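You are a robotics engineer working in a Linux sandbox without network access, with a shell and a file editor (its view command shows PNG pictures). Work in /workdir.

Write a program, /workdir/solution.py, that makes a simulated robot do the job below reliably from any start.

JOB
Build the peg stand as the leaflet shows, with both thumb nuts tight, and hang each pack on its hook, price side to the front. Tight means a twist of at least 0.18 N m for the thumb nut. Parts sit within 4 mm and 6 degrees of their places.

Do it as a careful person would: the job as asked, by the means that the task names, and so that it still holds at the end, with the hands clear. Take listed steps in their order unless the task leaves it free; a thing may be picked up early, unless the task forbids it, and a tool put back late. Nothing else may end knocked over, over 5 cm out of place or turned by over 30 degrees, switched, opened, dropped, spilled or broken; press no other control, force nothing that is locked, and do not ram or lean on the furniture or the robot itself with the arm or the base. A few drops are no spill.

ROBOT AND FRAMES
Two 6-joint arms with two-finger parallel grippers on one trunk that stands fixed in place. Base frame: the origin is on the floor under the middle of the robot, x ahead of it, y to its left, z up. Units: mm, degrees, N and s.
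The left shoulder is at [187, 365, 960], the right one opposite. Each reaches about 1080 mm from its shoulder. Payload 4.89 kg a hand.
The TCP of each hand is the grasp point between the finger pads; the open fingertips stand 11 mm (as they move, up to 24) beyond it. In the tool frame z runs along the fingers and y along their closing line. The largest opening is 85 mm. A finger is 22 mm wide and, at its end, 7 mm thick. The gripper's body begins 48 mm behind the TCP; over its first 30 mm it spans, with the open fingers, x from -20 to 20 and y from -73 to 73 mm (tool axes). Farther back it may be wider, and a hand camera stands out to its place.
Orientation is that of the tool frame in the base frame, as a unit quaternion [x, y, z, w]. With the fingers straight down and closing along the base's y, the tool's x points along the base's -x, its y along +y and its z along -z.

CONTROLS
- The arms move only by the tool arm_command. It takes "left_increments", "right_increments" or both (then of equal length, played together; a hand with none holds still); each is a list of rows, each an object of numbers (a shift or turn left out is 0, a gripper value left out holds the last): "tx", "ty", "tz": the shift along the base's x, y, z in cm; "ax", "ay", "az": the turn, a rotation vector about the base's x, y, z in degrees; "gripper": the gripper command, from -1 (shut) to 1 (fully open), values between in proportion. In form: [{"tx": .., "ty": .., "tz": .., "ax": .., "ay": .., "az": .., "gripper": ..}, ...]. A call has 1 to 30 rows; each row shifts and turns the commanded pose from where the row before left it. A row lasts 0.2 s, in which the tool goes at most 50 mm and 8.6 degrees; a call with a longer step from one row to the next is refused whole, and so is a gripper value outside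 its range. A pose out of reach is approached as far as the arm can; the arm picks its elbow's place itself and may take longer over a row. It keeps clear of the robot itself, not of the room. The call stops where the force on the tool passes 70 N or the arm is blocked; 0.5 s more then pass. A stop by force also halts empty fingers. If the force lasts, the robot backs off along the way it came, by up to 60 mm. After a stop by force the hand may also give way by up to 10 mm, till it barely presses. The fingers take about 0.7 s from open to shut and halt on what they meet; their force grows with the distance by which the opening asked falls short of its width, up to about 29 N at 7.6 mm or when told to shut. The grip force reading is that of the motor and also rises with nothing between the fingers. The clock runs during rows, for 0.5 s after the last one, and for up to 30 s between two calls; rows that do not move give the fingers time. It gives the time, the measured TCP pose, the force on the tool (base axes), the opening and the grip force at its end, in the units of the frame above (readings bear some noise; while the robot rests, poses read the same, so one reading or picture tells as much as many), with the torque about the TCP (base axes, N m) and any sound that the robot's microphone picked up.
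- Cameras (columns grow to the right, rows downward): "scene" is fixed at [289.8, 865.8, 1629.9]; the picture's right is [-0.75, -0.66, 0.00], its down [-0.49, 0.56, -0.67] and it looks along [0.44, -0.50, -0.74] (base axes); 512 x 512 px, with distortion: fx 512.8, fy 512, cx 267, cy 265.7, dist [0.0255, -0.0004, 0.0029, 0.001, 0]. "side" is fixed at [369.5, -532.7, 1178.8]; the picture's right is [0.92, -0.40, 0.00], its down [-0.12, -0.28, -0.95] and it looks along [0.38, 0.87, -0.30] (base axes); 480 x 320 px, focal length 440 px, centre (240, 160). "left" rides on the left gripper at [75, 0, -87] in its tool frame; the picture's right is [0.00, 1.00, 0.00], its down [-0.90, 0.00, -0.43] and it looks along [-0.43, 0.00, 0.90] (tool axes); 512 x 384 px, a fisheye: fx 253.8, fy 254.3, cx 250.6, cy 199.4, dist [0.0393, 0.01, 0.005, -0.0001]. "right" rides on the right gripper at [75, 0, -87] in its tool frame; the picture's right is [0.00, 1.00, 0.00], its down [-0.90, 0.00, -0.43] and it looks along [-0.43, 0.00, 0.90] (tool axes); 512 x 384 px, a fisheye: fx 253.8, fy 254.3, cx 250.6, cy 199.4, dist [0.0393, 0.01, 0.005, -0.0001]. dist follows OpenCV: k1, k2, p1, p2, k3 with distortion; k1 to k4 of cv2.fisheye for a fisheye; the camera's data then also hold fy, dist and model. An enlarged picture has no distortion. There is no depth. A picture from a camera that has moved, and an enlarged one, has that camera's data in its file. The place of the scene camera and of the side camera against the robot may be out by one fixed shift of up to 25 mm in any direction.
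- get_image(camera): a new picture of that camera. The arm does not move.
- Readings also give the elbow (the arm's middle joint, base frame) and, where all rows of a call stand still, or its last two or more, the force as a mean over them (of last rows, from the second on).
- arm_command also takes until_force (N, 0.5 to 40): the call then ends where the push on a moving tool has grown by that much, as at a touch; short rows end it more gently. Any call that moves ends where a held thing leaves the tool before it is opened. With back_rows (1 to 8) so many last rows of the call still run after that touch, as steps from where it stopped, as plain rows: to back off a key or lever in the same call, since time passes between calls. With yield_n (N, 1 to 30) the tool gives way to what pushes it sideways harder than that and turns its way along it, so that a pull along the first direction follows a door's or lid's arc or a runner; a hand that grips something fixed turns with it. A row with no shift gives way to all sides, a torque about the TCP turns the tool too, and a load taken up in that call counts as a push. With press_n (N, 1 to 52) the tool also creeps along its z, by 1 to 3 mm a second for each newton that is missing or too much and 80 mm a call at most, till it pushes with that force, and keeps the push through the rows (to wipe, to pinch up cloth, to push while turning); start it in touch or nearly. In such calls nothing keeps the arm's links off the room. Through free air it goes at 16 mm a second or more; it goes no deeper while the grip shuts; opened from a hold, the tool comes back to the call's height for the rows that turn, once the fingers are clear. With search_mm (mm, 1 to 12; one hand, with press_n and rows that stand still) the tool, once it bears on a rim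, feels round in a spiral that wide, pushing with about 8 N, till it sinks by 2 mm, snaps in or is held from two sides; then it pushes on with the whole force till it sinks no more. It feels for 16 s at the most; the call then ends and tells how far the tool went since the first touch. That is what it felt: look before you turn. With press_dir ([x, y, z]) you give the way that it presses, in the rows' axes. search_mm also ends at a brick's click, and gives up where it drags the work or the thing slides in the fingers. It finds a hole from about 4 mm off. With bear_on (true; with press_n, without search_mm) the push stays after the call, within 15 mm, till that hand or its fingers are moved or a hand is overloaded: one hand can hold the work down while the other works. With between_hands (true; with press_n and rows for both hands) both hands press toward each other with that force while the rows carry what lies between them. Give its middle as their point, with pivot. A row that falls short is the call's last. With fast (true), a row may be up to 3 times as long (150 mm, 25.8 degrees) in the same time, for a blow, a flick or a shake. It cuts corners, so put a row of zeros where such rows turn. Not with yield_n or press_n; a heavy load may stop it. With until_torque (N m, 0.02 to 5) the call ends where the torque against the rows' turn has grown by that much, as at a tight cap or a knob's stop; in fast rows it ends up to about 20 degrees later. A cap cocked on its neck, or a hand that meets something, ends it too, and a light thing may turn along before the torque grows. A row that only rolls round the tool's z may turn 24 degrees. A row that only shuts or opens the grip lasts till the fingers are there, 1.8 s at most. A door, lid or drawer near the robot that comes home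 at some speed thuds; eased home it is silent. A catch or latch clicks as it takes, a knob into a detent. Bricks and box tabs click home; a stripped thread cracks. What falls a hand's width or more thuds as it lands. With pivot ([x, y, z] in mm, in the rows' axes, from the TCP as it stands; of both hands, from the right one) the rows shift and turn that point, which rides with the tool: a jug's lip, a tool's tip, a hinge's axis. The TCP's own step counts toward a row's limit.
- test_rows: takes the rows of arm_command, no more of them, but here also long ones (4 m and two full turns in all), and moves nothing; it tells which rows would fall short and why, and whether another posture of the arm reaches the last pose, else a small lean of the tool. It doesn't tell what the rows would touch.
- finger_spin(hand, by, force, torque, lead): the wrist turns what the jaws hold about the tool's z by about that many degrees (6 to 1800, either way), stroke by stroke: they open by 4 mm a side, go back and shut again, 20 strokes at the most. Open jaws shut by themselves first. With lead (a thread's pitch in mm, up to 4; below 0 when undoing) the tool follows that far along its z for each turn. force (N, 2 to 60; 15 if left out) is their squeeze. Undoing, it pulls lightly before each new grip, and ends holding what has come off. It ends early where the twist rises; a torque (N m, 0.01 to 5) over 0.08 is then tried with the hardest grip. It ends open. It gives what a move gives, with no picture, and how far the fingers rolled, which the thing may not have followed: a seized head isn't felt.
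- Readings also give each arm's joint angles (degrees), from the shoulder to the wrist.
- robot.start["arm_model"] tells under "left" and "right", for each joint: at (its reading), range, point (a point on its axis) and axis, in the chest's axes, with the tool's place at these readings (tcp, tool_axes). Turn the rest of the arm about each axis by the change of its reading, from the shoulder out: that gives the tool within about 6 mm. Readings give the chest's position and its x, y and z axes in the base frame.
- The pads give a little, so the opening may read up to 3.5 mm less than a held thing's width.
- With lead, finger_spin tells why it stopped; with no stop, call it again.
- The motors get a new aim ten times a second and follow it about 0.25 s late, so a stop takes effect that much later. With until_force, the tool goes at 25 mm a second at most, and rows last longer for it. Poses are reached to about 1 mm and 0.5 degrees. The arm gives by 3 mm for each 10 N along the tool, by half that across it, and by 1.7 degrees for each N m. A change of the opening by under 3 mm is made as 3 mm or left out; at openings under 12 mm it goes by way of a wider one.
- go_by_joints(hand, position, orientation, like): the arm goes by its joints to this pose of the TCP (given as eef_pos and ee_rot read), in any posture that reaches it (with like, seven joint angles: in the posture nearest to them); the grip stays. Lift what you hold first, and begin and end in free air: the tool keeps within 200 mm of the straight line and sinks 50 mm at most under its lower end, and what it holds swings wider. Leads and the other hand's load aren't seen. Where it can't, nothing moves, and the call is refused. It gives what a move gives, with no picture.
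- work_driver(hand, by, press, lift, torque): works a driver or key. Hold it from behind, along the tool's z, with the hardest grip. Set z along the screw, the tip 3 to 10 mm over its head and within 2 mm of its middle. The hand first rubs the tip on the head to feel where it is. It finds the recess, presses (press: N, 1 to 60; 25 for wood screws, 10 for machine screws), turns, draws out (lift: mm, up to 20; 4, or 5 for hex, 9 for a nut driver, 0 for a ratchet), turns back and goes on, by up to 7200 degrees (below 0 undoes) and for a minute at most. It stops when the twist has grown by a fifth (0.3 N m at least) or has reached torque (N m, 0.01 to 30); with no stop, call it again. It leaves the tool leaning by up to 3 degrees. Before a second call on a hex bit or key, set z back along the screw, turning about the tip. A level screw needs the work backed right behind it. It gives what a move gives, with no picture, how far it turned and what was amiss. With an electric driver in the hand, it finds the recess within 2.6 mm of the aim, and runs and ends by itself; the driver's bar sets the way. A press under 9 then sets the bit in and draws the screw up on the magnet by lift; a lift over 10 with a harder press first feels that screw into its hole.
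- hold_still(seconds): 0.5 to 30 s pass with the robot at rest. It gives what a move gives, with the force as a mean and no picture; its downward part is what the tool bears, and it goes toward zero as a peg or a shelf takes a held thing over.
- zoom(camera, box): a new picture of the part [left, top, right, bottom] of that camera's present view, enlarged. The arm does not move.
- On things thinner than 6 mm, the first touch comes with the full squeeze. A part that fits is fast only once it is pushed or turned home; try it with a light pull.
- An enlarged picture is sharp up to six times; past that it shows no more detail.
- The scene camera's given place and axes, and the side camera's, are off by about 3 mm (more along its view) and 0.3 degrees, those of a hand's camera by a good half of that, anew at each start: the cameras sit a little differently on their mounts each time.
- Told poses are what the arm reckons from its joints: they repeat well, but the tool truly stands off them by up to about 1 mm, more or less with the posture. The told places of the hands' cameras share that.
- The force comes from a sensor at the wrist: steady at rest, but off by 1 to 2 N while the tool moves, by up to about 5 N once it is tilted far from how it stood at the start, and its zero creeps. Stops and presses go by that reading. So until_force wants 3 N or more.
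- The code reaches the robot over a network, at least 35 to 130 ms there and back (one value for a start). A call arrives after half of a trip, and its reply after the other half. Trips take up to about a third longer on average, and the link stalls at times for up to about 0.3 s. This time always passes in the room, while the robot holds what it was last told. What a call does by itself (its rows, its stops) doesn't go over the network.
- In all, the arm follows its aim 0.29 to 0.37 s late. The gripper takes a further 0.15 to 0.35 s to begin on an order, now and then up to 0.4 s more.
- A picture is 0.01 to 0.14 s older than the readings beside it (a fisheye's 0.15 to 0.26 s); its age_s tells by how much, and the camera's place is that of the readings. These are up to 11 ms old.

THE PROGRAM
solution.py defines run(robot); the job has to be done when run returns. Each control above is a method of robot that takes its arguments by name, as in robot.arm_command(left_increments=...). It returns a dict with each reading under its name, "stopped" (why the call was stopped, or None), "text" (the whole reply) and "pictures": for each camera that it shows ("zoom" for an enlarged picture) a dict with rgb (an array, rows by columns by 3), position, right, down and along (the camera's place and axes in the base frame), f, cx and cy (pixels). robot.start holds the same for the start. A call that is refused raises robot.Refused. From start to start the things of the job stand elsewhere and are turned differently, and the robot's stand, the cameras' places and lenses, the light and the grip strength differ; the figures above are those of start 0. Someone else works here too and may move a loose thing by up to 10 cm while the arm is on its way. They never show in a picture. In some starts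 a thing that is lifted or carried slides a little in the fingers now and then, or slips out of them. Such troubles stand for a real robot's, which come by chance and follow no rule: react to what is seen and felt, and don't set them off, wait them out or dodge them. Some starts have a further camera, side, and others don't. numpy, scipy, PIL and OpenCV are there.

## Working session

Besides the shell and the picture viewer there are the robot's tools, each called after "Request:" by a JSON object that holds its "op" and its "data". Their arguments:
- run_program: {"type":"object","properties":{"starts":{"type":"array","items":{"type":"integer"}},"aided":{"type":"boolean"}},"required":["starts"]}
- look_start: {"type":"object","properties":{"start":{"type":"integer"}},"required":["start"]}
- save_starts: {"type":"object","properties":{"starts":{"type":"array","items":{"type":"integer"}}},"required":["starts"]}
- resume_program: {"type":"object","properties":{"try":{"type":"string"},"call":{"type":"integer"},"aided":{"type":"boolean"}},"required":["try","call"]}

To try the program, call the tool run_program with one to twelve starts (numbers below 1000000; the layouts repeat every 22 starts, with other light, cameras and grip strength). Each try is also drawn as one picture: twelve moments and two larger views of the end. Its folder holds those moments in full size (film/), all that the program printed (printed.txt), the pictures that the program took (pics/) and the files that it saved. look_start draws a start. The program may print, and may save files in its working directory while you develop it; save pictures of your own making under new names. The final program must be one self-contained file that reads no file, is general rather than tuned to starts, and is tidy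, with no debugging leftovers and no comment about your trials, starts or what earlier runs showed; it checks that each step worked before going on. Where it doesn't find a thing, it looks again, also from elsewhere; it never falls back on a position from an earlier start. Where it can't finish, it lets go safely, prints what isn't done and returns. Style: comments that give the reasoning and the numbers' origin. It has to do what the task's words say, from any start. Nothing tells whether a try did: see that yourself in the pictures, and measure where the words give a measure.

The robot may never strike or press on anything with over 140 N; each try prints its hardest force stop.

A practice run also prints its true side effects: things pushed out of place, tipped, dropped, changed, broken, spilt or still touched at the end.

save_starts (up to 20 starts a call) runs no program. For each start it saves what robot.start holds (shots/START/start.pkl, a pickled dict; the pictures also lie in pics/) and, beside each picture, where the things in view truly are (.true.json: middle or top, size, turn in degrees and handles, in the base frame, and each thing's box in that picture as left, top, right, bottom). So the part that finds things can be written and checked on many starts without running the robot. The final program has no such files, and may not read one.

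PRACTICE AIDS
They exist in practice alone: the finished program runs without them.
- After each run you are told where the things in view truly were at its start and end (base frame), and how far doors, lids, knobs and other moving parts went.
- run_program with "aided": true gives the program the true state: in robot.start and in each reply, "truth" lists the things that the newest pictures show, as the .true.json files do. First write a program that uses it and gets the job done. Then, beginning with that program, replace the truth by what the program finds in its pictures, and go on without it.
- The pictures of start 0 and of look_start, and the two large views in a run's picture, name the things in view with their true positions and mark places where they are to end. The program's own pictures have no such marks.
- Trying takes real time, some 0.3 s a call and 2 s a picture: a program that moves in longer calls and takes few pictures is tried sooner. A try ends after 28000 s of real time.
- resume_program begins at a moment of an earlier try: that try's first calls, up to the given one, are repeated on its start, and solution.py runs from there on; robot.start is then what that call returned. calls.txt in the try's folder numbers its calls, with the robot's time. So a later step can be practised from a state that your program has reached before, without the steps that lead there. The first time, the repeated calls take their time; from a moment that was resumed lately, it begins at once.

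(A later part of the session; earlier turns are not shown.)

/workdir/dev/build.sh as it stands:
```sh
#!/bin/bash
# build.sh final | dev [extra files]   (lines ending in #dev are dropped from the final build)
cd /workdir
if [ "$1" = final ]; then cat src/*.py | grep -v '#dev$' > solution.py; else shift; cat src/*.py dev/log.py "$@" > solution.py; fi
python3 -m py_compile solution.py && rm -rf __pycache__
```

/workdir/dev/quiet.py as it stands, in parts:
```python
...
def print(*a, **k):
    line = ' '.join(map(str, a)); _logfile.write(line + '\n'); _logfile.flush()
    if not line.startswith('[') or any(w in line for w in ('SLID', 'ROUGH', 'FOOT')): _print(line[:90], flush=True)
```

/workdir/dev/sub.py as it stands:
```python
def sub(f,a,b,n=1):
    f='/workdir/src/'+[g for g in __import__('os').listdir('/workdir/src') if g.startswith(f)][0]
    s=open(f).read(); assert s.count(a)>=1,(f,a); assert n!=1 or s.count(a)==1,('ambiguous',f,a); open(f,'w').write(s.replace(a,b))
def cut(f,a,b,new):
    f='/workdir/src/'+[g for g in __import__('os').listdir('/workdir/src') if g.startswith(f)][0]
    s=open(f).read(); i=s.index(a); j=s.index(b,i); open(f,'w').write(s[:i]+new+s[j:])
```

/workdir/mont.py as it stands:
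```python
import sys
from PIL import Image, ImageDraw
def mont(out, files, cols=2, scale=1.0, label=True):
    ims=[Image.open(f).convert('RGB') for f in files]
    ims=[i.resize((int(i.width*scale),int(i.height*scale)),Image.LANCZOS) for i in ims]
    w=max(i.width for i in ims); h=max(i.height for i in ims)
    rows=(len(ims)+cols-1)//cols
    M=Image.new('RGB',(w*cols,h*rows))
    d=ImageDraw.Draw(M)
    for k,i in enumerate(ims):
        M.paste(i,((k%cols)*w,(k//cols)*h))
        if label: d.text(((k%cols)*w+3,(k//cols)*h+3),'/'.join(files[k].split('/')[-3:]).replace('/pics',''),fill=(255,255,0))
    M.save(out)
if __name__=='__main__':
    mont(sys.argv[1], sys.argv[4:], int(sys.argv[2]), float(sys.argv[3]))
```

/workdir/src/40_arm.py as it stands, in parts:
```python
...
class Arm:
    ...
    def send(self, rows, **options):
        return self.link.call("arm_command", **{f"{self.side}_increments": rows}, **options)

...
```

Request:
{"op": "run_program", "data": {"starts": [54,89,55,58,59,94], "aided": true}}

```text
start 54: the program crashed; ended at 1303 s after 540 calls; force stops 0; side effects: none; picture: runs/040_start54/film.png
truly, at the start (base frame, mm): stand post middle [710.0, 700.0, 854.0], turned -90.0 degrees; stand post middle [710.0, 610.0, 854.0], turned -90.0 degrees; notched rail middle [656.0, 519.0, 761.0], turned -99.0 degrees; display hook middle [861.0, 745.0, 781.0], turned -90.0 degrees; tea infuser pack middle [855.0, 68.0, 805.0], turned -90.0 degrees; display hook middle [861.0, 670.0, 781.0], turned -90.0 degrees; bottle stopper pack middle [855.0, -19.0, 805.0], turned -90.0 degrees; display hook middle [861.0, 595.0, 781.0], turned -90.0 degrees; oil pourer pack middle [855.0, 155.0, 805.0], turned -90.0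 degrees; thumb nut middle [715.0, 130.0, 758.0], turned -90.0 degrees; thumb nut middle [696.0, 40.0, 758.0], turned -115.0 degrees; tea towel middle [773.0, -147.0, 780.0], its own corners [[745.0, -114.0, 745.0], [868.0, -192.0, 745.0], [837.0, -108.0, 745.0], [672.0, -121.0, 745.0]], 17% lying open; blue towel tub middle [790.0, -165.0, 767.0], turned -90.0 degrees; trolley gate middle [111.0, 907.0, 669.0], turned to -0.0 degrees (shut 0.0, open 55.0)
truly, at the end (base frame, mm): stand post middle [860.0, 240.0, 860.0], turned -90.0 degrees; stand post middle [860.0, 500.0, 860.0], turned -90.0 degrees; notched rail middle [859.0, 370.0, 943.0], turned 90.0 degrees; display hook middle [826.0, 295.0, 942.0], turned -90.0 degrees; tea infuser pack middle [827.0, 444.0, 886.0], turned -90.0 degrees; display hook middle [826.0, 369.0, 942.0], turned -90.0 degrees; bottle stopper pack middle [828.0, 369.0, 886.0], turned -89.0 degrees; display hook middle [826.0, 444.0, 942.0], turned -90.0 degrees; oil pourer pack middle [827.0, 295.0, 886.0], turned -90.0 degrees; thumb nut middle [860.0, 500.0, 971.0], turned -90.0 degrees; thumb nut middle [860.0, 240.0, 971.0], turned -117.0 degrees
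truly, parts that move: trolley gate turns from 0 (shut) to 55 (open) degrees: -0 at the start, -0 to -0 on the way, -0 at the end
INJECTED off-centre -87
INJECTED drop at [ 732.  473. 1025.]
rail: a move stopped: the held thing left the tool
INJECTED drop at [694.  40. 831.]
right thumb nut: a move stopped: the held thing left the tool
INJECTED drop at [854.  88. 907.]
orange pack: a move stopped: the held thing left the tool
INJECTED drop at [756. 390. 963.]
green pack: a move stopped: the held thing left the tool
[516 1250s] in hand SLID [-1.1  0.4 -1. ] 0.49 [-0.7  5.2  3.5] 0.70 [760.1 291.4 889.6] m
The stand is built and the packs are hung.
Traceback (most recent call last):
  File "solution.py", line 2404, in run
    raise RuntimeError('dev build ended')
RuntimeError: dev build ended

start 89: the program crashed; ended at 1758 s after 651 calls; force stops 0; side effects: none; picture: runs/040_start89/film.png
truly, at the start (base frame, mm): stand post middle [710.0, 700.0, 854.0], turned -90.0 degrees; stand post middle [710.0, 610.0, 854.0], turned -90.0 degrees; notched rail middle [697.0, 372.0, 761.0], turned 81.0 degrees; display hook middle [861.0, 745.0, 781.0], turned -90.0 degrees; tea infuser pack middle [858.0, 68.0, 805.0], turned -90.0 degrees; display hook middle [861.0, 670.0, 781.0], turned -90.0 degrees; bottle stopper pack middle [899.0, -22.0, 760.0], turned -90.0 degrees; display hook middle [861.0, 595.0, 781.0], turned -90.0 degrees; oil pourer pack middle [897.0, 162.0, 763.0], turned 91.0 degrees; thumb nut middle [707.0, 150.0, 758.0], turned 17.0 degrees; thumb nut middle [715.0, 45.0, 758.0], turned -90.0 degrees; tea towel middle [773.0, -147.0, 780.0], its own corners [[745.0, -114.0, 745.0], [868.0, -192.0, 745.0], [837.0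, -108.0, 745.0], [672.0, -121.0, 745.0]], 17% lying open; blue towel tub middle [790.0, -165.0, 767.0], turned -90.0 degrees; brown work board middle [795.0, 370.0, 764.0], turned -90.0 degrees; stand foot middle [823.0, 370.0, 769.0], turned -90.0 degrees
truly, at the end (base frame, mm): stand post middle [860.0, 240.0, 860.0], turned -90.0 degrees; stand post middle [860.0, 500.0, 860.0], turned -90.0 degrees; notched rail middle [860.0, 370.0, 943.0], turned 90.0 degrees; display hook middle [826.0, 295.0, 942.0], turned -90.0 degrees; tea infuser pack middle [827.0, 445.0, 885.0], turned -89.0 degrees; display hook middle [826.0, 371.0, 942.0], turned -90.0 degrees; bottle stopper pack middle [828.0, 371.0, 885.0], turned -90.0 degrees; display hook middle [826.0, 445.0, 942.0], turned -90.0 degrees; oil pourer pack middle [827.0, 294.0, 885.0], turned -90.0 degrees; thumb nut middle [860.0, 500.0, 971.0], turned 18.0 degrees; thumb nut middle [860.0, 240.0, 971.0], turned -102.0 degrees
[101 201s] in hand SLID [-0.1  0.   0.1] 0.58 [ 2.6 -1.3 -0.7] 0.64 [856.9 239.7 904.3] m0
INJECTED off-centre 50
[125 256s] in hand SLID [-0.2 -0.1 -0.3] 0.50 [-51.9   0.2  -0. ] 0.70 [ 860.2  421.4 1007
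rail: the part sits askew in the fingers
INJECTED drop at [ 772.  171. 1023.]
right thumb nut: a move stopped: the held thing left the tool
middle hook: a move stopped in row 9 (left hand): the held thing left the tool; the comman
INJECTED drop at [ 824.  539. 1038.]
right hook: a move stopped: the held thing left the tool
INJECTED drop at [876. -23. 837.]
green pack: a move stopped: the held thing left the tool
The stand is built and the packs are hung.
Traceback (most recent call last):
  File "solution.py", line 2404, in run
    raise RuntimeError('dev build ended')
RuntimeError: dev build ended

start 55: the program crashed; ended at 1910 s after 743 calls; force stops 0; side effects: none; picture: runs/040_start55/film.png
truly, at the start (base frame, mm): stand post middle [710.0, 700.0, 854.0], turned -90.0 degrees; stand post middle [710.0, 610.0, 854.0], turned -90.0 degrees; notched rail middle [733.0, 354.0, 761.0], turned 92.0 degrees; display hook middle [861.0, 745.0, 781.0], turned -90.0 degrees; tea infuser pack middle [855.0, 68.0, 805.0], turned -90.0 degrees; display hook middle [861.0, 670.0, 781.0], turned -90.0 degrees; bottle stopper pack middle [855.0, -19.0, 805.0], turned -90.0 degrees; display hook middle [861.0, 595.0, 781.0], turned -90.0 degrees; oil pourer pack middle [855.0, 155.0, 805.0], turned -90.0 degrees; thumb nut middle [708.0, 147.0, 758.0], turned 108.0 degrees; thumb nut middle [715.0, 45.0, 758.0], turned -90.0 degrees; tea towel middle [773.0, -147.0, 780.0], its own corners [[745.0, -114.0, 745.0], [868.0, -192.0, 745.0], [837.0, -108.0, 745.0], [672.0, -121.0, 745.0]], 17% lying open; blue towel tub middle [790.0, -165.0, 767.0], turned -90.0 degrees
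truly, at the end (base frame, mm): stand post middle [860.0, 240.0, 860.0], turned -90.0 degrees; stand post middle [860.0, 500.0, 860.0], turned -90.0 degrees; notched rail middle [860.0, 370.0, 943.0], turned -90.0 degrees; display hook middle [826.0, 294.0, 941.0], turned -90.0 degrees; tea infuser pack middle [828.0, 444.0, 885.0], turned -90.0 degrees; display hook middle [826.0, 370.0, 941.0], turned -90.0 degrees; bottle stopper pack middle [826.0, 370.0, 885.0], turned -90.0 degrees; display hook middle [826.0, 444.0, 941.0], turned -90.0 degrees; oil pourer pack middle [828.0, 294.0, 885.0], turned -90.0 degrees; thumb nut middle [860.0, 500.0, 971.0], turned 109.0 degrees; thumb nut middle [860.0, 240.0, 971.0], turned -93.0 degrees
INJECTED drop at [709. 610. 949.]
left post: a move stopped: the held thing left the tool
INJECTED off-centre 37
[153 344s] in hand SLID [-0.3  0.5 -0.4] 0.50 [-36.2   1.3   0.1] 0.69 [ 860.8  405.3 1007
rail: the part sits askew in the fingers
right thumb nut: the fingers did not close on the thumb nut
orange pack: a move stopped in row 9 (left hand): the held thing left the tool; the comman
orange pack: a move stopped in row 9 (left hand): the held thing left the tool; the comman
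[493 1215s] in hand SLID [ 1.2 -2.5 -0.6] 0.63 [-0.9 -3.1 -1.1] 0.70 [756.1 445.  897.2] m
INJECTED drop at [712. 313. 963.]
green pack: a move stopped: the held thing left the tool
INJECTED drop at [759. 274. 963.]
blue pack: a move stopped: the held thing left the tool
[688 1758s] in hand SLID [ 0.4 -0.1 -0.4] 0.46 [ 0.7 -2.   1. ] 0.58 [770.7 293.4 895.4] m
The stand is built and the packs are hung.
Traceback (most recent call last):
  File "solution.py", line 2404, in run
    raise RuntimeError('dev build ended')
RuntimeError: dev build ended

start 58: the program crashed; ended at 1729 s after 660 calls; force stops 0; side effects: none; picture: runs/040_start58/film.png
truly, at the start (base frame, mm): stand post middle [710.0, 650.0, 854.0], turned -90.0 degrees; stand post middle [710.0, 560.0, 854.0], turned -90.0 degrees; notched rail middle [676.0, 318.0, 761.0], turned 83.0 degrees; display hook middle [861.0, 695.0, 781.0], turned -90.0 degrees; tea infuser pack middle [855.0, 18.0, 805.0], turned -90.0 degrees; display hook middle [861.0, 620.0, 781.0], turned -90.0 degrees; bottle stopper pack middle [855.0, -69.0, 805.0], turned -90.0 degrees; display hook middle [861.0, 545.0, 781.0], turned -90.0 degrees; oil pourer pack middle [855.0, 105.0, 805.0], turned -90.0 degrees; thumb nut middle [698.0, 76.0, 758.0], turned -65.0 degrees; thumb nut middle [707.0, 14.0, 758.0], turned -138.0 degrees; tea towel middle [773.0, -197.0, 780.0], its own corners [[745.0, -164.0, 745.0], [868.0, -242.0, 745.0], [837.0, -158.0, 745.0], [672.0, -171.0, 745.0]], 17% lying open; blue towel tub middle [790.0, -215.0, 767.0], turned -90.0 degrees; brown work board middle [795.0, 320.0, 764.0], turned -90.0 degrees; stand foot middle [823.0, 320.0, 769.0], turned -90.0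 degrees
truly, at the end (base frame, mm): stand post middle [860.0, 190.0, 860.0], turned -90.0 degrees; stand post middle [860.0, 450.0, 860.0], turned -89.0 degrees; notched rail middle [860.0, 320.0, 943.0], turned -90.0 degrees; display hook middle [826.0, 245.0, 942.0], turned -90.0 degrees; tea infuser pack middle [826.0, 394.0, 886.0], turned -90.0 degrees; display hook middle [826.0, 321.0, 942.0], turned -90.0 degrees; bottle stopper pack middle [826.0, 320.0, 886.0], turned -90.0 degrees; display hook middle [826.0, 394.0, 942.0], turned -90.0 degrees; oil pourer pack middle [827.0, 246.0, 886.0], turned -90.0 degrees; thumb nut middle [860.0, 450.0, 971.0], turned -65.0 degrees; thumb nut middle [860.0, 190.0, 971.0], turned -138.0 degrees
INJECTED drop at [710. 561. 973.]
left post: a move stopped: the held thing left the tool
INJECTED off-centre -65
[153 344s] in hand SLID [0.1 0.2 0. ] 0.46 [62.9 -0.2  0.1] 0.70 [ 859.5  382.5 1009.1] m0
rail: the part sits askew in the fingers
right thumb nut: the thumb nut is no longer where it was
INJECTED drop at [ 855.  396. 1039.]
left hook: a move stopped: the held thing left the tool
[340 807s] plan stopover 470 46.76 0 [697.1 310.9 783.2]r[ 10.1 -11.2  89.6] ROUGH
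INJECTED drop at [ 856.  319. 1042.]
middle hook: a move stopped: the held thing left the tool
INJECTED drop at [716. 289. 963.]
orange pack: a move stopped: the held thing left the tool
The stand is built and the packs are hung.
Traceback (most recent call last):
  File "solution.py", line 2404, in run
    raise RuntimeError('dev build ended')
RuntimeError: dev build ended

start 59: the program crashed; ended at 1315 s after 563 calls; force stops 0; side effects: none; picture: runs/040_start59/film.png
truly, at the start (base frame, mm): stand post middle [710.0, 750.0, 854.0], turned -90.0 degrees; stand post middle [710.0, 660.0, 854.0], turned -90.0 degrees; notched rail middle [685.0, 420.0, 761.0], turned -90.0 degrees; display hook middle [861.0, 795.0, 781.0], turned -90.0 degrees; tea infuser pack middle [855.0, 118.0, 805.0], turned -90.0 degrees; display hook middle [861.0, 720.0, 781.0], turned -90.0 degrees; bottle stopper pack middle [855.0, 31.0, 805.0], turned -90.0 degrees; display hook middle [861.0, 645.0, 781.0], turned -90.0 degrees; oil pourer pack middle [855.0, 205.0, 805.0], turned -90.0 degrees; thumb nut middle [727.0, 166.0, 758.0], turned 32.0 degrees; thumb nut middle [715.0, 95.0, 758.0], turned -90.0 degrees; tea towel middle [773.0, -97.0, 780.0], its own corners [[745.0, -64.0, 745.0], [868.0, -142.0, 745.0], [837.0, -58.0, 745.0], [672.0, -71.0, 745.0]], 17% lying open; blue towel tub middle [790.0, -115.0, 767.0], turned -90.0 degrees; brown work board middle [795.0, 420.0, 764.0], turned -90.0 degrees; stand foot middle [823.0, 420.0, 769.0], turned -90.0 degrees
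truly, at the end (base frame, mm): stand post middle [860.0, 290.0, 860.0], turned -90.0 degrees; stand post middle [860.0, 550.0, 860.0], turned -90.0 degrees; notched rail middle [859.0, 420.0, 943.0], turned 90.0 degrees; display hook middle [826.0, 344.0, 942.0], turned -90.0 degrees; tea infuser pack middle [825.0, 494.0, 886.0], turned -90.0 degrees; display hook middle [826.0, 419.0, 942.0], turned -90.0 degrees; bottle stopper pack middle [827.0, 419.0, 886.0], turned -90.0 degrees; display hook middle [826.0, 494.0, 942.0], turned -90.0 degrees; oil pourer pack middle [827.0, 344.0, 886.0], turned -90.0 degrees; thumb nut middle [860.0, 550.0, 971.0], turned 32.0 degrees; thumb nut middle [860.0, 290.0, 971.0], turned -111.0 degrees
INJECTED off-centre -77
[122 243s] in hand SLID [ 0.2  0.4 -0.3] 0.40 [75.9  0.4 -0.2] 0.63 [ 860.8  342.7 1007.8]
rail: the part sits askew in the fingers
right thumb nut: the thumb nut is no longer where it was
INJECTED drop at [ 801.  627. 1025.]
right hook: a move stopped: the held thing left the tool
INJECTED drop at [750. 295. 962.]
blue pack: a move stopped: the held thing left the tool
The stand is built and the packs are hung.
Traceback (most recent call last):
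  File "solution.py", line 2404, in run
    raise RuntimeError('dev build ended')
RuntimeError: dev build ended

start 94: the program crashed; ended at 1808 s after 668 calls; force stops 0; side effects: none; picture: runs/040_start94/film.png
truly, at the start (base frame, mm): stand post middle [710.0, 700.0, 854.0], turned -90.0 degrees; stand post middle [710.0, 610.0, 854.0], turned -90.0 degrees; notched rail middle [665.0, 365.0, 761.0], turned -97.0 degrees; display hook middle [861.0, 745.0, 781.0], turned -90.0 degrees; tea infuser pack middle [935.0, 71.0, 760.0], turned -91.0 degrees; display hook middle [861.0, 670.0, 781.0], turned -90.0 degrees; bottle stopper pack middle [852.0, -19.0, 805.0], turned -90.0 degrees; display hook middle [861.0, 595.0, 781.0], turned -90.0 degrees; oil pourer pack middle [858.0, 155.0, 805.0], turned -90.0 degrees; thumb nut middle [699.0, 124.0, 758.0], turned 48.0 degrees; thumb nut middle [707.0, 31.0, 758.0], turned 174.0 degrees; tea towel middle [773.0, -147.0, 780.0], its own corners [[745.0, -114.0, 745.0], [868.0, -192.0, 745.0], [837.0, -108.0, 745.0], [672.0, -121.0, 745.0]], 17% lying open; blue towel tub middle [790.0, -165.0, 767.0], turned -90.0 degrees
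truly, at the end (base frame, mm): stand post middle [860.0, 240.0, 860.0], turned -90.0 degrees; stand post middle [860.0, 500.0, 860.0], turned 90.0 degrees; notched rail middle [860.0, 370.0, 943.0], turned -90.0 degrees; display hook middle [826.0, 295.0, 942.0], turned -90.0 degrees; tea infuser pack middle [828.0, 444.0, 885.0], turned -90.0 degrees; display hook middle [826.0, 370.0, 942.0], turned -90.0 degrees; bottle stopper pack middle [829.0, 370.0, 885.0], turned -90.0 degrees; display hook middle [826.0, 444.0, 942.0], turned -90.0 degrees; oil pourer pack middle [828.0, 296.0, 885.0], turned -90.0 degrees; thumb nut middle [860.0, 500.0, 971.0], turned -76.0 degrees; thumb nut middle [860.0, 240.0, 971.0], turned 173.0 degrees
INJECTED drop at [860. 500. 987.]
left post: a move stopped: the held thing left the tool
[99 226s] in hand SLID [ 0.4 -0.2 -0.3] 0.46 [-0.  -1.8  0.8] 0.55 [859.6 497.  927.1] m0.
INJECTED off-centre -39
INJECTED drop at [ 860.  369. 1026.]
rail: a move stopped: the held thing left the tool
INJECTED drop at [ 720.  241. 1025.]
left thumb nut: a move stopped: the held thing left the tool
INJECTED drop at [ 856.  370. 1041.]
middle hook: a move stopped: the held thing left the tool
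INJECTED drop at [760. 389. 962.]
green pack: a move stopped: the held thing left the tool
INJECTED drop at [870. 136. 919.]
blue pack: a move stopped: the held thing left the tool
The stand is built and the packs are hung.
Traceback (most recent call last):
  File "solution.py", line 2404, in run
    raise RuntimeError('dev build ended')
RuntimeError: dev build ended
```

```bash
cd /workdir && dev/build.sh final && cp solution.py final_v3.py && rm -rf src_v3 && cp -r src src_v3 && diff final_v2.py solution.py; awk 'length>100{print FILENAME": "FNR}' solution.py; python3 -m pyflakes solution.py 2>&1 | head; grep -n -i "#dev\|log(\|snap(\|truth\|open(\|start [0-9]\|trial\|run 0" solution.py
```

```text
110a111,115
> def multiples(step, limit):
>     """The multiples of step from -limit to limit."""
>     return step * np.arange(-(limit // step), limit // step + 1)
> 
> 
788a794,800
>     def askew(self):
>         """Whether the load is so far from where it was to be held that the hand, in making up for
>         that, would leave the room that was planned for it."""
>         off = step_between(np.eye(4), self.load.pose @ self.grasp.pose)
>         return np.linalg.norm(off[:3]) > 20 or np.linalg.norm(off[3:]) > 10
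> 
>     @property
1804,1805c1816,1820
<         arm, shape, others = self.arm, self.arm.load.shape, self.bodies()
<         x, y, z = arm.pose[:3, :3].T
---
>         arm, held, others = self.arm, self.arm.held, self.bodies()
>         shape, pads, (x, y, z) = held.shape, arm.pose @ shift(0, 0, 15), arm.pose[:3, :3].T
> 
>         def pinched(pose):
>             return Body(shape, pose, (0.7, 0.15, 0.7, 0.2, 1, 0.3), inverse(pose) @ pads)
1808c1823
<             body = Body(shape, pose, (0.7, 0.15, 0.7, 0.2, 1, 0.3), pivot)
---
>             body = pinched(pose)
1813,1815c1828
<         pivot = inverse(arm.load.pose) @ shift(0, 0, 15)    # amid the pads
<         far = Body(shape, arm.held.pose, pivot=pivot)
<         views = [self.helper.look(far.middle, shape.radius + 25), arm.look(far.at(*mouth), 60)]
---
>         views = [self.helper.look(held.middle, shape.radius + 25), arm.look(held.at(*mouth), 60)]
1817,1822c1830,1842
<         step = np.degrees(3 / (np.linalg.norm(far.middle - place(arm.pose)) + shape.radius))
<         search(views, far, 12, (x, z), np.outer(step * np.arange(-6, 7), y), others, 8)
<         search(views, far, 3, (x, z), np.outer(step / 3 * np.arange(-3, 4), y), others, 6)
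<         sagged = [shift(depth * (y[2] * y - Z)) @ arm.held.pose for depth in (2.5, 5, 7.5)]
<         near, slid = fitted(arm.held.pose), max(map(fitted, [far.pose, *sagged]),
<                                                 key=lambda body: body.support)
---
>         step = np.degrees(3 / (np.linalg.norm(held.middle - place(arm.pose)) + shape.radius))
>         # One search spans 24 mm and 13 turns. A long part needs more of them: it swings at a
>         # touch, and if it was moved at the last moment it may be held almost anywhere along it.
>         length = np.ptp(apply(arm.load.pose, shape.skin)[:, 0])
>         far = [pinched(pads @ turn(Y, swing) @ shift(slide * X) @ inverse(pads) @ held.pose)
>                for slide in multiples(24, 0.38 * length) for swing in multiples(13 * step, 20)]
>         far = sorted(far, key=lambda body: -search(
>             views, body, 12, (x, z), np.outer(step * np.arange(-6, 7), y), others, 8))[:3]
>         for body in far:
>             search(views, body, 3, (x, z), np.outer(step / 3 * np.arange(-3, 4), y), others, 6)
>         sagged = [shift(depth * (y[2] * y - Z)) @ held.pose for depth in (2.5, 5, 7.5)]
>         near, slid = fitted(held.pose), max(map(fitted, [body.pose for body in far] + sagged),
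>                                             key=lambda body: body.support)
1827a1848,1849
>         if arm.askew:
>             raise Trouble("the part sits askew in the fingers")
2121,2122c2143,2144
<         """Bring the hand into free air. A part that it still holds is given a second try, and
<         after that is put back, to begin afresh."""
---
>         """Bring the hand into free air. A part that it still holds well is given a second try;
>         otherwise it is put back, to begin afresh."""
2135c2157
<         if seat.errand and seat.setbacks % 2 == 0:
---
>         if seat.errand and (arm.askew or seat.setbacks % 2 == 0):
python3.13: No module named pyflakes
225:        pieces = list(self.fixed_points(1.25 ** round(np.log(spacing) / np.log(1.25))))
541:    red, green, blue = np.log(cv2.GaussianBlur(balanced, (0, 0), 1.0) + 6).transpose(2, 0, 1)
```

```bash
cd /workdir && python3 - <<'E'
exec(open('/workdir/dev/sub.py').read())
sub('70','''        # One search spans 24 mm and 13 turns. A long part needs more of them: it swings at a
        # touch, and if it was moved at the last moment it may be held almost anywhere along it.
''','''        # One search spans 24 mm and 13 turns. A long part needs several: a touch at its end swings
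        # it, and just before the grasp it may be moved by 100 mm, 0.38 of the rail's span.
''')
sub('40','''        that, would leave the room that was planned for it."""''','''        that, would leave the room that was planned for it. A mere slide stays under half this."""''')
E
dev/build.sh final && cp solution.py final_v3.py && rm -rf src_v3 && cp -r src src_v3 && awk 'length>100{print FILENAME": "FNR}' solution.py; wc solution.py
```

```text
  2222  13757 110325 solution.py
```

Request:
{"op": "run_program", "data": {"starts": [110,113,115,117,120,123]}}

```text
start 110: the program ran to its end; ended at 1022 s after 453 calls; force stops 0; side effects: none; picture: runs/041_start110/film.png
truly, at the start (base frame, mm): stand post middle [710.0, 700.0, 854.0], turned -90.0 degrees; stand post middle [710.0, 610.0, 854.0], turned -90.0 degrees; notched rail middle [704.0, 438.0, 761.0], turned 93.0 degrees; display hook middle [861.0, 745.0, 781.0], turned -90.0 degrees; tea infuser pack middle [855.0, 68.0, 805.0], turned -90.0 degrees; display hook middle [861.0, 670.0, 781.0], turned -90.0 degrees; bottle stopper pack middle [855.0, -19.0, 805.0], turned -90.0 degrees; display hook middle [861.0, 595.0, 781.0], turned -90.0 degrees; oil pourer pack middle [855.0, 155.0, 805.0], turned -90.0 degrees; thumb nut middle [715.0, 130.0, 758.0], turned -90.0 degrees; thumb nut middle [715.0, 45.0, 758.0], turned -90.0 degrees; tea towel middle [773.0, -147.0, 780.0], its own corners [[745.0, -114.0, 745.0], [868.0, -192.0, 745.0], [837.0, -108.0, 745.0], [672.0, -121.0, 745.0]], 17% lying open; blue towel tub middle [790.0, -165.0, 767.0], turned -90.0 degrees
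truly, at the end (base frame, mm): stand post middle [860.0, 240.0, 860.0], turned -92.0 degrees; stand post middle [860.0, 500.0, 860.0], turned -92.0 degrees; notched rail middle [860.0, 370.0, 942.0], turned 90.0 degrees; display hook middle [826.0, 295.0, 943.0], turned -90.0 degrees; tea infuser pack middle [827.0, 445.0, 886.0], turned -90.0 degrees; display hook middle [826.0, 370.0, 943.0], turned -90.0 degrees; bottle stopper pack middle [827.0, 370.0, 886.0], turned -90.0 degrees; display hook middle [826.0, 445.0, 943.0], turned -90.0 degrees; oil pourer pack middle [826.0, 295.0, 886.0], turned -90.0 degrees; thumb nut middle [860.0, 500.0, 964.0], turned -131.0 degrees; thumb nut middle [860.0, 240.0, 964.0], turned -114.0 degrees
The stand is built and the packs are hung.

start 113: the program ran to its end; ended at 1067 s after 453 calls; force stops 0; side effects: none; picture: runs/041_start113/film.png
truly, at the start (base frame, mm): stand post middle [710.0, 700.0, 854.0], turned -90.0 degrees; stand post middle [710.0, 610.0, 854.0], turned -90.0 degrees; notched rail middle [671.0, 371.0, 761.0], turned -116.0 degrees; display hook middle [861.0, 745.0, 781.0], turned -90.0 degrees; tea infuser pack middle [855.0, 68.0, 805.0], turned -90.0 degrees; display hook middle [861.0, 670.0, 781.0], turned -90.0 degrees; bottle stopper pack middle [855.0, -19.0, 805.0], turned -90.0 degrees; display hook middle [861.0, 595.0, 781.0], turned -90.0 degrees; oil pourer pack middle [855.0, 155.0, 805.0], turned -90.0 degrees; thumb nut middle [715.0, 130.0, 758.0], turned -90.0 degrees; thumb nut middle [715.0, 45.0, 758.0], turned -90.0 degrees; tea towel middle [773.0, -147.0, 780.0], its own corners [[745.0, -114.0, 745.0], [868.0, -192.0, 745.0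], [837.0, -108.0, 745.0], [672.0, -121.0, 745.0]], 17% lying open; blue towel tub middle [790.0, -165.0, 767.0], turned -90.0 degrees
truly, at the end (base frame, mm): stand post middle [860.0, 240.0, 860.0], turned -91.0 degrees; stand post middle [860.0, 500.0, 860.0], turned -92.0 degrees; notched rail middle [860.0, 369.0, 942.0], turned -90.0 degrees; display hook middle [827.0, 294.0, 943.0], turned -90.0 degrees; tea infuser pack middle [826.0, 443.0, 886.0], turned -90.0 degrees; display hook middle [827.0, 369.0, 943.0], turned -90.0 degrees; bottle stopper pack middle [826.0, 369.0, 886.0], turned -90.0 degrees; display hook middle [827.0, 443.0, 943.0], turned -90.0 degrees; oil pourer pack middle [827.0, 294.0, 886.0], turned -90.0 degrees; thumb nut middle [860.0, 500.0, 964.0], turned -120.0 degrees; thumb nut middle [860.0, 240.0, 964.0], turned -116.0 degrees
The stand is built and the packs are hung.

start 115: the program ran to its end; ended at 1047 s after 454 calls; force stops 0; side effects: none; picture: runs/041_start115/film.png
truly, at the start (base frame, mm): stand post middle [710.0, 700.0, 854.0], turned -90.0 degrees; stand post middle [710.0, 610.0, 854.0], turned -90.0 degrees; notched rail middle [685.0, 370.0, 761.0], turned -90.0 degrees; display hook middle [861.0, 745.0, 781.0], turned -90.0 degrees; tea infuser pack middle [855.0, 68.0, 805.0], turned -90.0 degrees; display hook middle [861.0, 670.0, 781.0], turned -90.0 degrees; bottle stopper pack middle [855.0, -19.0, 805.0], turned -90.0 degrees; display hook middle [861.0, 595.0, 781.0], turned -90.0 degrees; oil pourer pack middle [855.0, 155.0, 805.0], turned -90.0 degrees; thumb nut middle [715.0, 130.0, 758.0], turned -90.0 degrees; thumb nut middle [724.0, 32.0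, 758.0], turned 164.0 degrees; tea towel middle [773.0, -147.0, 780.0], its own corners [[745.0, -114.0, 745.0], [868.0, -192.0, 745.0], [837.0, -108.0, 745.0], [672.0, -121.0, 745.0]], 17% lying open; blue towel tub middle [790.0, -165.0, 767.0], turned -90.0 degrees
truly, at the end (base frame, mm): stand post middle [860.0, 240.0, 860.0], turned -92.0 degrees; stand post middle [860.0, 500.0, 860.0], turned -91.0 degrees; notched rail middle [860.0, 370.0, 942.0], turned 90.0 degrees; display hook middle [826.0, 295.0, 943.0], turned -90.0 degrees; tea infuser pack middle [826.0, 445.0, 886.0], turned -90.0 degrees; display hook middle [826.0, 370.0, 943.0], turned -90.0 degrees; bottle stopper pack middle [825.0, 370.0, 886.0], turned -89.0 degrees; display hook middle [826.0, 445.0, 943.0], turned -90.0 degrees; oil pourer pack middle [826.0, 295.0, 886.0], turned -90.0 degrees; thumb nut middle [860.0, 500.0, 964.0], turned -124.0 degrees; thumb nut middle [860.0, 241.0, 964.0], turned 151.0 degrees
The stand is built and the packs are hung.

start 117: the program ran to its end; ended at 1538 s after 625 calls; force stops 0; side effects: none; picture: runs/041_start117/film.png
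truly, at the start (base frame, mm): stand post middle [710.0, 700.0, 854.0], turned -90.0 degrees; stand post middle [710.0, 610.0, 854.0], turned -90.0 degrees; notched rail middle [726.0, 434.0, 761.0], turned 90.0 degrees; display hook middle [861.0, 745.0, 781.0], turned -90.0 degrees; tea infuser pack middle [855.0, 68.0, 805.0], turned -90.0 degrees; display hook middle [861.0, 670.0, 781.0], turned -90.0 degrees; bottle stopper pack middle [855.0, -19.0, 805.0], turned -90.0 degrees; display hook middle [861.0, 595.0, 781.0], turned -90.0 degrees; oil pourer pack middle [855.0, 155.0, 805.0], turned -90.0 degrees; thumb nut middle [715.0, 130.0, 758.0], turned -90.0 degrees; thumb nut middle [715.0, 45.0, 758.0], turned -90.0 degrees; brown work board middle [795.0, 370.0, 764.0], turned -90.0 degrees; stand foot middle [823.0, 370.0, 769.0], turned -90.0 degrees; tea towel middle [773.0, -147.0, 780.0], its own corners [[745.0, -114.0, 745.0], [868.0, -192.0, 745.0], [837.0, -108.0, 745.0], [672.0, -121.0, 745.0]], 17% lying open; blue towel tub middle [790.0, -165.0, 767.0], turned -90.0 degrees
truly, at the end (base frame, mm): stand post middle [860.0, 240.0, 860.0], turned -92.0 degrees; stand post middle [860.0, 500.0, 860.0], turned -91.0 degrees; notched rail middle [860.0, 370.0, 942.0], turned 90.0 degrees; display hook middle [826.0, 295.0, 943.0], turned -90.0 degrees; tea infuser pack middle [826.0, 446.0, 886.0], turned -90.0 degrees; display hook middle [827.0, 370.0, 943.0], turned -90.0 degrees; bottle stopper pack middle [827.0, 370.0, 886.0], turned -91.0 degrees; display hook middle [827.0, 446.0, 943.0], turned -90.0 degrees; oil pourer pack middle [827.0, 295.0, 886.0], turned -90.0 degrees; thumb nut middle [860.0, 500.0, 964.0], turned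 -120.0 degrees; thumb nut middle [860.0, 240.0, 964.0], turned -104.0 degrees
left post: the left post does not go home
left post: the left post does not go home
middle hook: a move stopped in row 11 (left hand): the held thing left the tool; the commanded pose is now the measured one
The stand is built and the packs are hung.

start 120: the program ran to its end; ended at 1403 s after 560 calls; force stops 0; side effects: none; picture: runs/041_start120/film.png
truly, at the start (base frame, mm): stand post middle [710.0, 700.0, 854.0], turned -90.0 degrees; stand post middle [710.0, 610.0, 854.0], turned -90.0 degrees; notched rail middle [656.0, 519.0, 761.0], turned -99.0 degrees; display hook middle [861.0, 745.0, 781.0], turned -90.0 degrees; tea infuser pack middle [855.0, 68.0, 805.0], turned -90.0 degrees; display hook middle [861.0, 670.0, 781.0], turned -90.0 degrees; bottle stopper pack middle [855.0, -19.0, 805.0], turned -90.0 degrees; display hook middle [861.0, 595.0, 781.0], turned -90.0 degrees; oil pourer pack middle [855.0, 155.0, 805.0], turned -90.0 degrees; thumb nut middle [715.0, 130.0, 758.0], turned -90.0 degrees; thumb nut middle [696.0, 40.0, 758.0], turned -115.0 degrees; tea towel middle [773.0, -147.0, 780.0], its own corners [[745.0, -114.0, 745.0], [868.0, -192.0, 745.0], [837.0, -108.0, 745.0], [672.0, -121.0, 745.0]], 17% lying open; blue towel tub middle [790.0, -165.0, 767.0], turned -90.0 degrees
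truly, at the end (base frame, mm): stand post middle [860.0, 240.0, 860.0], turned -1.0 degrees; stand post middle [860.0, 500.0, 860.0], turned -92.0 degrees; notched rail middle [861.0, 370.0, 942.0], turned 90.0 degrees; display hook middle [827.0, 295.0, 943.0], turned -90.0 degrees; tea infuser pack middle [827.0, 446.0, 886.0], turned -90.0 degrees; display hook middle [827.0, 446.0, 943.0], turned -90.0 degrees; bottle stopper pack middle [827.0, 370.0, 886.0], turned -90.0 degrees; display hook middle [827.0, 369.0, 943.0], turned -90.0 degrees; oil pourer pack middle [827.0, 295.0, 886.0], turned -90.0 degrees; thumb nut middle [860.0, 500.0, 964.0], turned -113.0 degrees; thumb nut middle [860.0, 240.0, 964.0], turned -129.0 degrees
right post: a move stopped in row 6 (left hand): the held thing left the tool; the commanded pose is now the measured one
left hook: a move stopped in row 9 (left hand): the held thing left the tool; the commanded pose is now the measured one
The stand is built and the packs are hung.

start 123: the program ran to its end; ended at 1021 s after 457 calls; force stops 0; side effects: none; picture: runs/041_start123/film.png
truly, at the start (base frame, mm): stand post middle [710.0, 700.0, 854.0], turned -90.0 degrees; stand post middle [710.0, 610.0, 854.0], turned -90.0 degrees; notched rail middle [685.0, 370.0, 761.0], turned -90.0 degrees; display hook middle [861.0, 745.0, 781.0], turned -90.0 degrees; tea infuser pack middle [855.0, 68.0, 805.0], turned -90.0 degrees; display hook middle [861.0, 670.0, 781.0], turned -90.0 degrees; bottle stopper pack middle [855.0, -19.0, 805.0], turned -90.0 degrees; display hook middle [861.0, 595.0, 781.0], turned -90.0 degrees; oil pourer pack middle [855.0, 155.0, 805.0], turned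 -90.0 degrees; thumb nut middle [715.0, 130.0, 758.0], turned -90.0 degrees; thumb nut middle [715.0, 45.0, 758.0], turned -90.0 degrees; tea towel middle [773.0, -147.0, 780.0], its own corners [[745.0, -114.0, 745.0], [868.0, -192.0, 745.0], [837.0, -108.0, 745.0], [672.0, -121.0, 745.0]], 17% lying open; blue towel tub middle [790.0, -165.0, 767.0], turned -90.0 degrees; brown work board middle [795.0, 370.0, 764.0], turned -90.0 degrees; stand foot middle [823.0, 370.0, 769.0], turned -90.0 degrees
truly, at the end (base frame, mm): stand post middle [860.0, 240.0, 860.0], turned -92.0 degrees; stand post middle [860.0, 500.0, 860.0], turned -92.0 degrees; notched rail middle [860.0, 370.0, 942.0], turned -90.0 degrees; display hook middle [827.0, 296.0, 943.0], turned -90.0 degrees; tea infuser pack middle [825.0, 446.0, 886.0], turned -89.0 degrees; display hook middle [827.0, 370.0, 943.0], turned -90.0 degrees; bottle stopper pack middle [826.0, 370.0, 886.0], turned -90.0 degrees; display hook middle [827.0, 446.0, 943.0], turned -90.0 degrees; oil pourer pack middle [826.0, 296.0, 886.0], turned -90.0 degrees; thumb nut middle [860.0, 500.0, 964.0], turned -107.0 degrees; thumb nut middle [860.0, 240.0, 964.0], turned -112.0 degrees
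The stand is built and the packs are hung.
```

```bash
cd /workdir; awk '$3=="s"{print $1":"$2":"$4}' runs/041_start117/calls.txt | sed 's/arm_command/A/; s/zoom/Z/' | sed -n 52,215p | tr '\n' ' '; python3 - <<'E'
import glob
calls=[l.split() for l in open('/workdir/runs/041_start117/calls.txt')]
z=[c for c in calls if c[3]=='zoom']
fs=sorted(glob.glob('/workdir/runs/041_start117/pics/*_zoom.png'))
print(len(z),len(fs))
print([(c[0],f[-12:-9]) for c,f in zip(z,fs) if 50<int(c[0])<215])
sel=[f for c,f in zip(z,fs) if 56<int(c[0])<165]
open('/tmp/sel','w').write(' '.join(sel[:15]))
E
python3 mont.py /tmp/m1.png 5 0.75 $(cat /tmp/sel)
```

```text
52:113.7:A 53:113.9:Z 54:117.5:A 55:117.7:Z 56:120.6:A 57:120.8:Z 58:122.5:A 59:125.7:A 60:127.3:A 61:130.9:A 62:133.4:A 63:137.3:A 64:137.4:get_image 65:137.6:Z 66:137.8:Z 67:137.9:Z 68:140.8:A 69:141.0:Z 70:141.1:Z 71:144.1:A 72:147.7:A 73:149.7:A 74:153.2:A 75:155.2:A 76:158.8:A 77:160.8:A 78:164.4:A 79:166.4:A 80:170.1:A 81:172.1:A 82:175.5:A 83:177.4:A 84:180.8:A 85:182.8:A 86:186.2:A 87:188.2:A 88:191.6:A 89:193.5:A 90:196.9:A 91:198.9:A 92:202.2:A 93:204.2:A 94:207.5:A 95:209.5:A 96:212.8:A 97:214.8:A 98:217.5:A 99:219.5:A 100:223.1:A 101:225.1:A 102:228.3:A 103:230.3:A 104:233.7:A 105:235.7:A 106:239.0:A 107:240.9:A 108:244.4:A 109:246.4:A 110:249.7:A 111:251.1:A 112:254.3:A 113:258.3:A 114:259.9:A 115:263.8:A 116:263.9:Z 117:264.2:Z 118:264.3:Z 119:267.7:A 120:267.8:Z 121:268.0:Z 122:270.6:A 123:274.0:A 124:276.0:A 125:279.4:A 126:281.4:A 127:284.6:A 128:286.6:A 129:289.9:A 130:291.9:A 131:295.1:A 132:297.1:A 133:300.5:A 134:302.5:A 135:305.8:A 136:307.8:A 137:311.2:A 138:313.2:A 139:316.5:A 140:318.5:A 141:321.8:A 142:323.8:A 143:327.0:A 144:329.0:A 145:332.2:A 146:334.2:A 147:337.6:A 148:339.6:A 149:342.3:A 150:344.1:A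 151:347.6:A 152:349.6:A 153:352.9:A 154:354.9:A 155:358.0:A 156:360.0:A 157:363.4:A 158:365.3:A 159:368.6:A 160:370.6:A 161:373.9:A 162:375.3:A 163:378.6:A 164:382.5:A 165:385.0:A 166:388.7:A 167:390.3:A 168:392.9:A 169:396.7:A 170:398.7:A 171:398.8:Z 172:401.5:A 173:402.5:A 174:402.6:Z 175:404.9:A 176:405.9:A 177:406.0:Z 178:408.7:A 179:409.7:A 180:409.8:Z 181:412.5:A 182:413.5:A 183:413.6:Z 184:415.9:A 185:416.9:A 186:417.0:Z 187:450.6:A 188:450.7:Z 189:454.4:A 190:454.6:Z 191:466.9:A 192:467.1:Z 193:469.0:A 194:472.2:A 195:473.6:A 196:477.1:A 197:479.6:A 198:483.5:A 199:483.7:Z 200:483.9:Z 201:484.0:Z 202:487.3:A 203:487.5:Z 204:487.6:Z 205:490.8:A 206:495.6:A 207:497.0:A 208:499.6:A 209:503.5:A 210:506.6:A 211:506.7:Z 212:510.4:A 213:510.5:Z 214:514.5:A 215:514.6:Z 183 183
[('51', '062'), ('53', '064'), ('55', '067'), ('57', '069'), ('65', '079'), ('66', '080'), ('67', '081'), ('69', '084'), ('70', '085'), ('116', '141'), ('117', '142'), ('118', '143'), ('120', '146'), ('121', '147'), ('171', '204'), ('174', '207'), ('177', '210'), ('180', '213'), ('183', '216'), ('186', '219'), ('188', '222'), ('190', '224'), ('192', '226'), ('199', '234'), ('200', '235'), ('201', '236'), ('203', '238'), ('204', '239'), ('211', '247'), ('213', '249')]
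```

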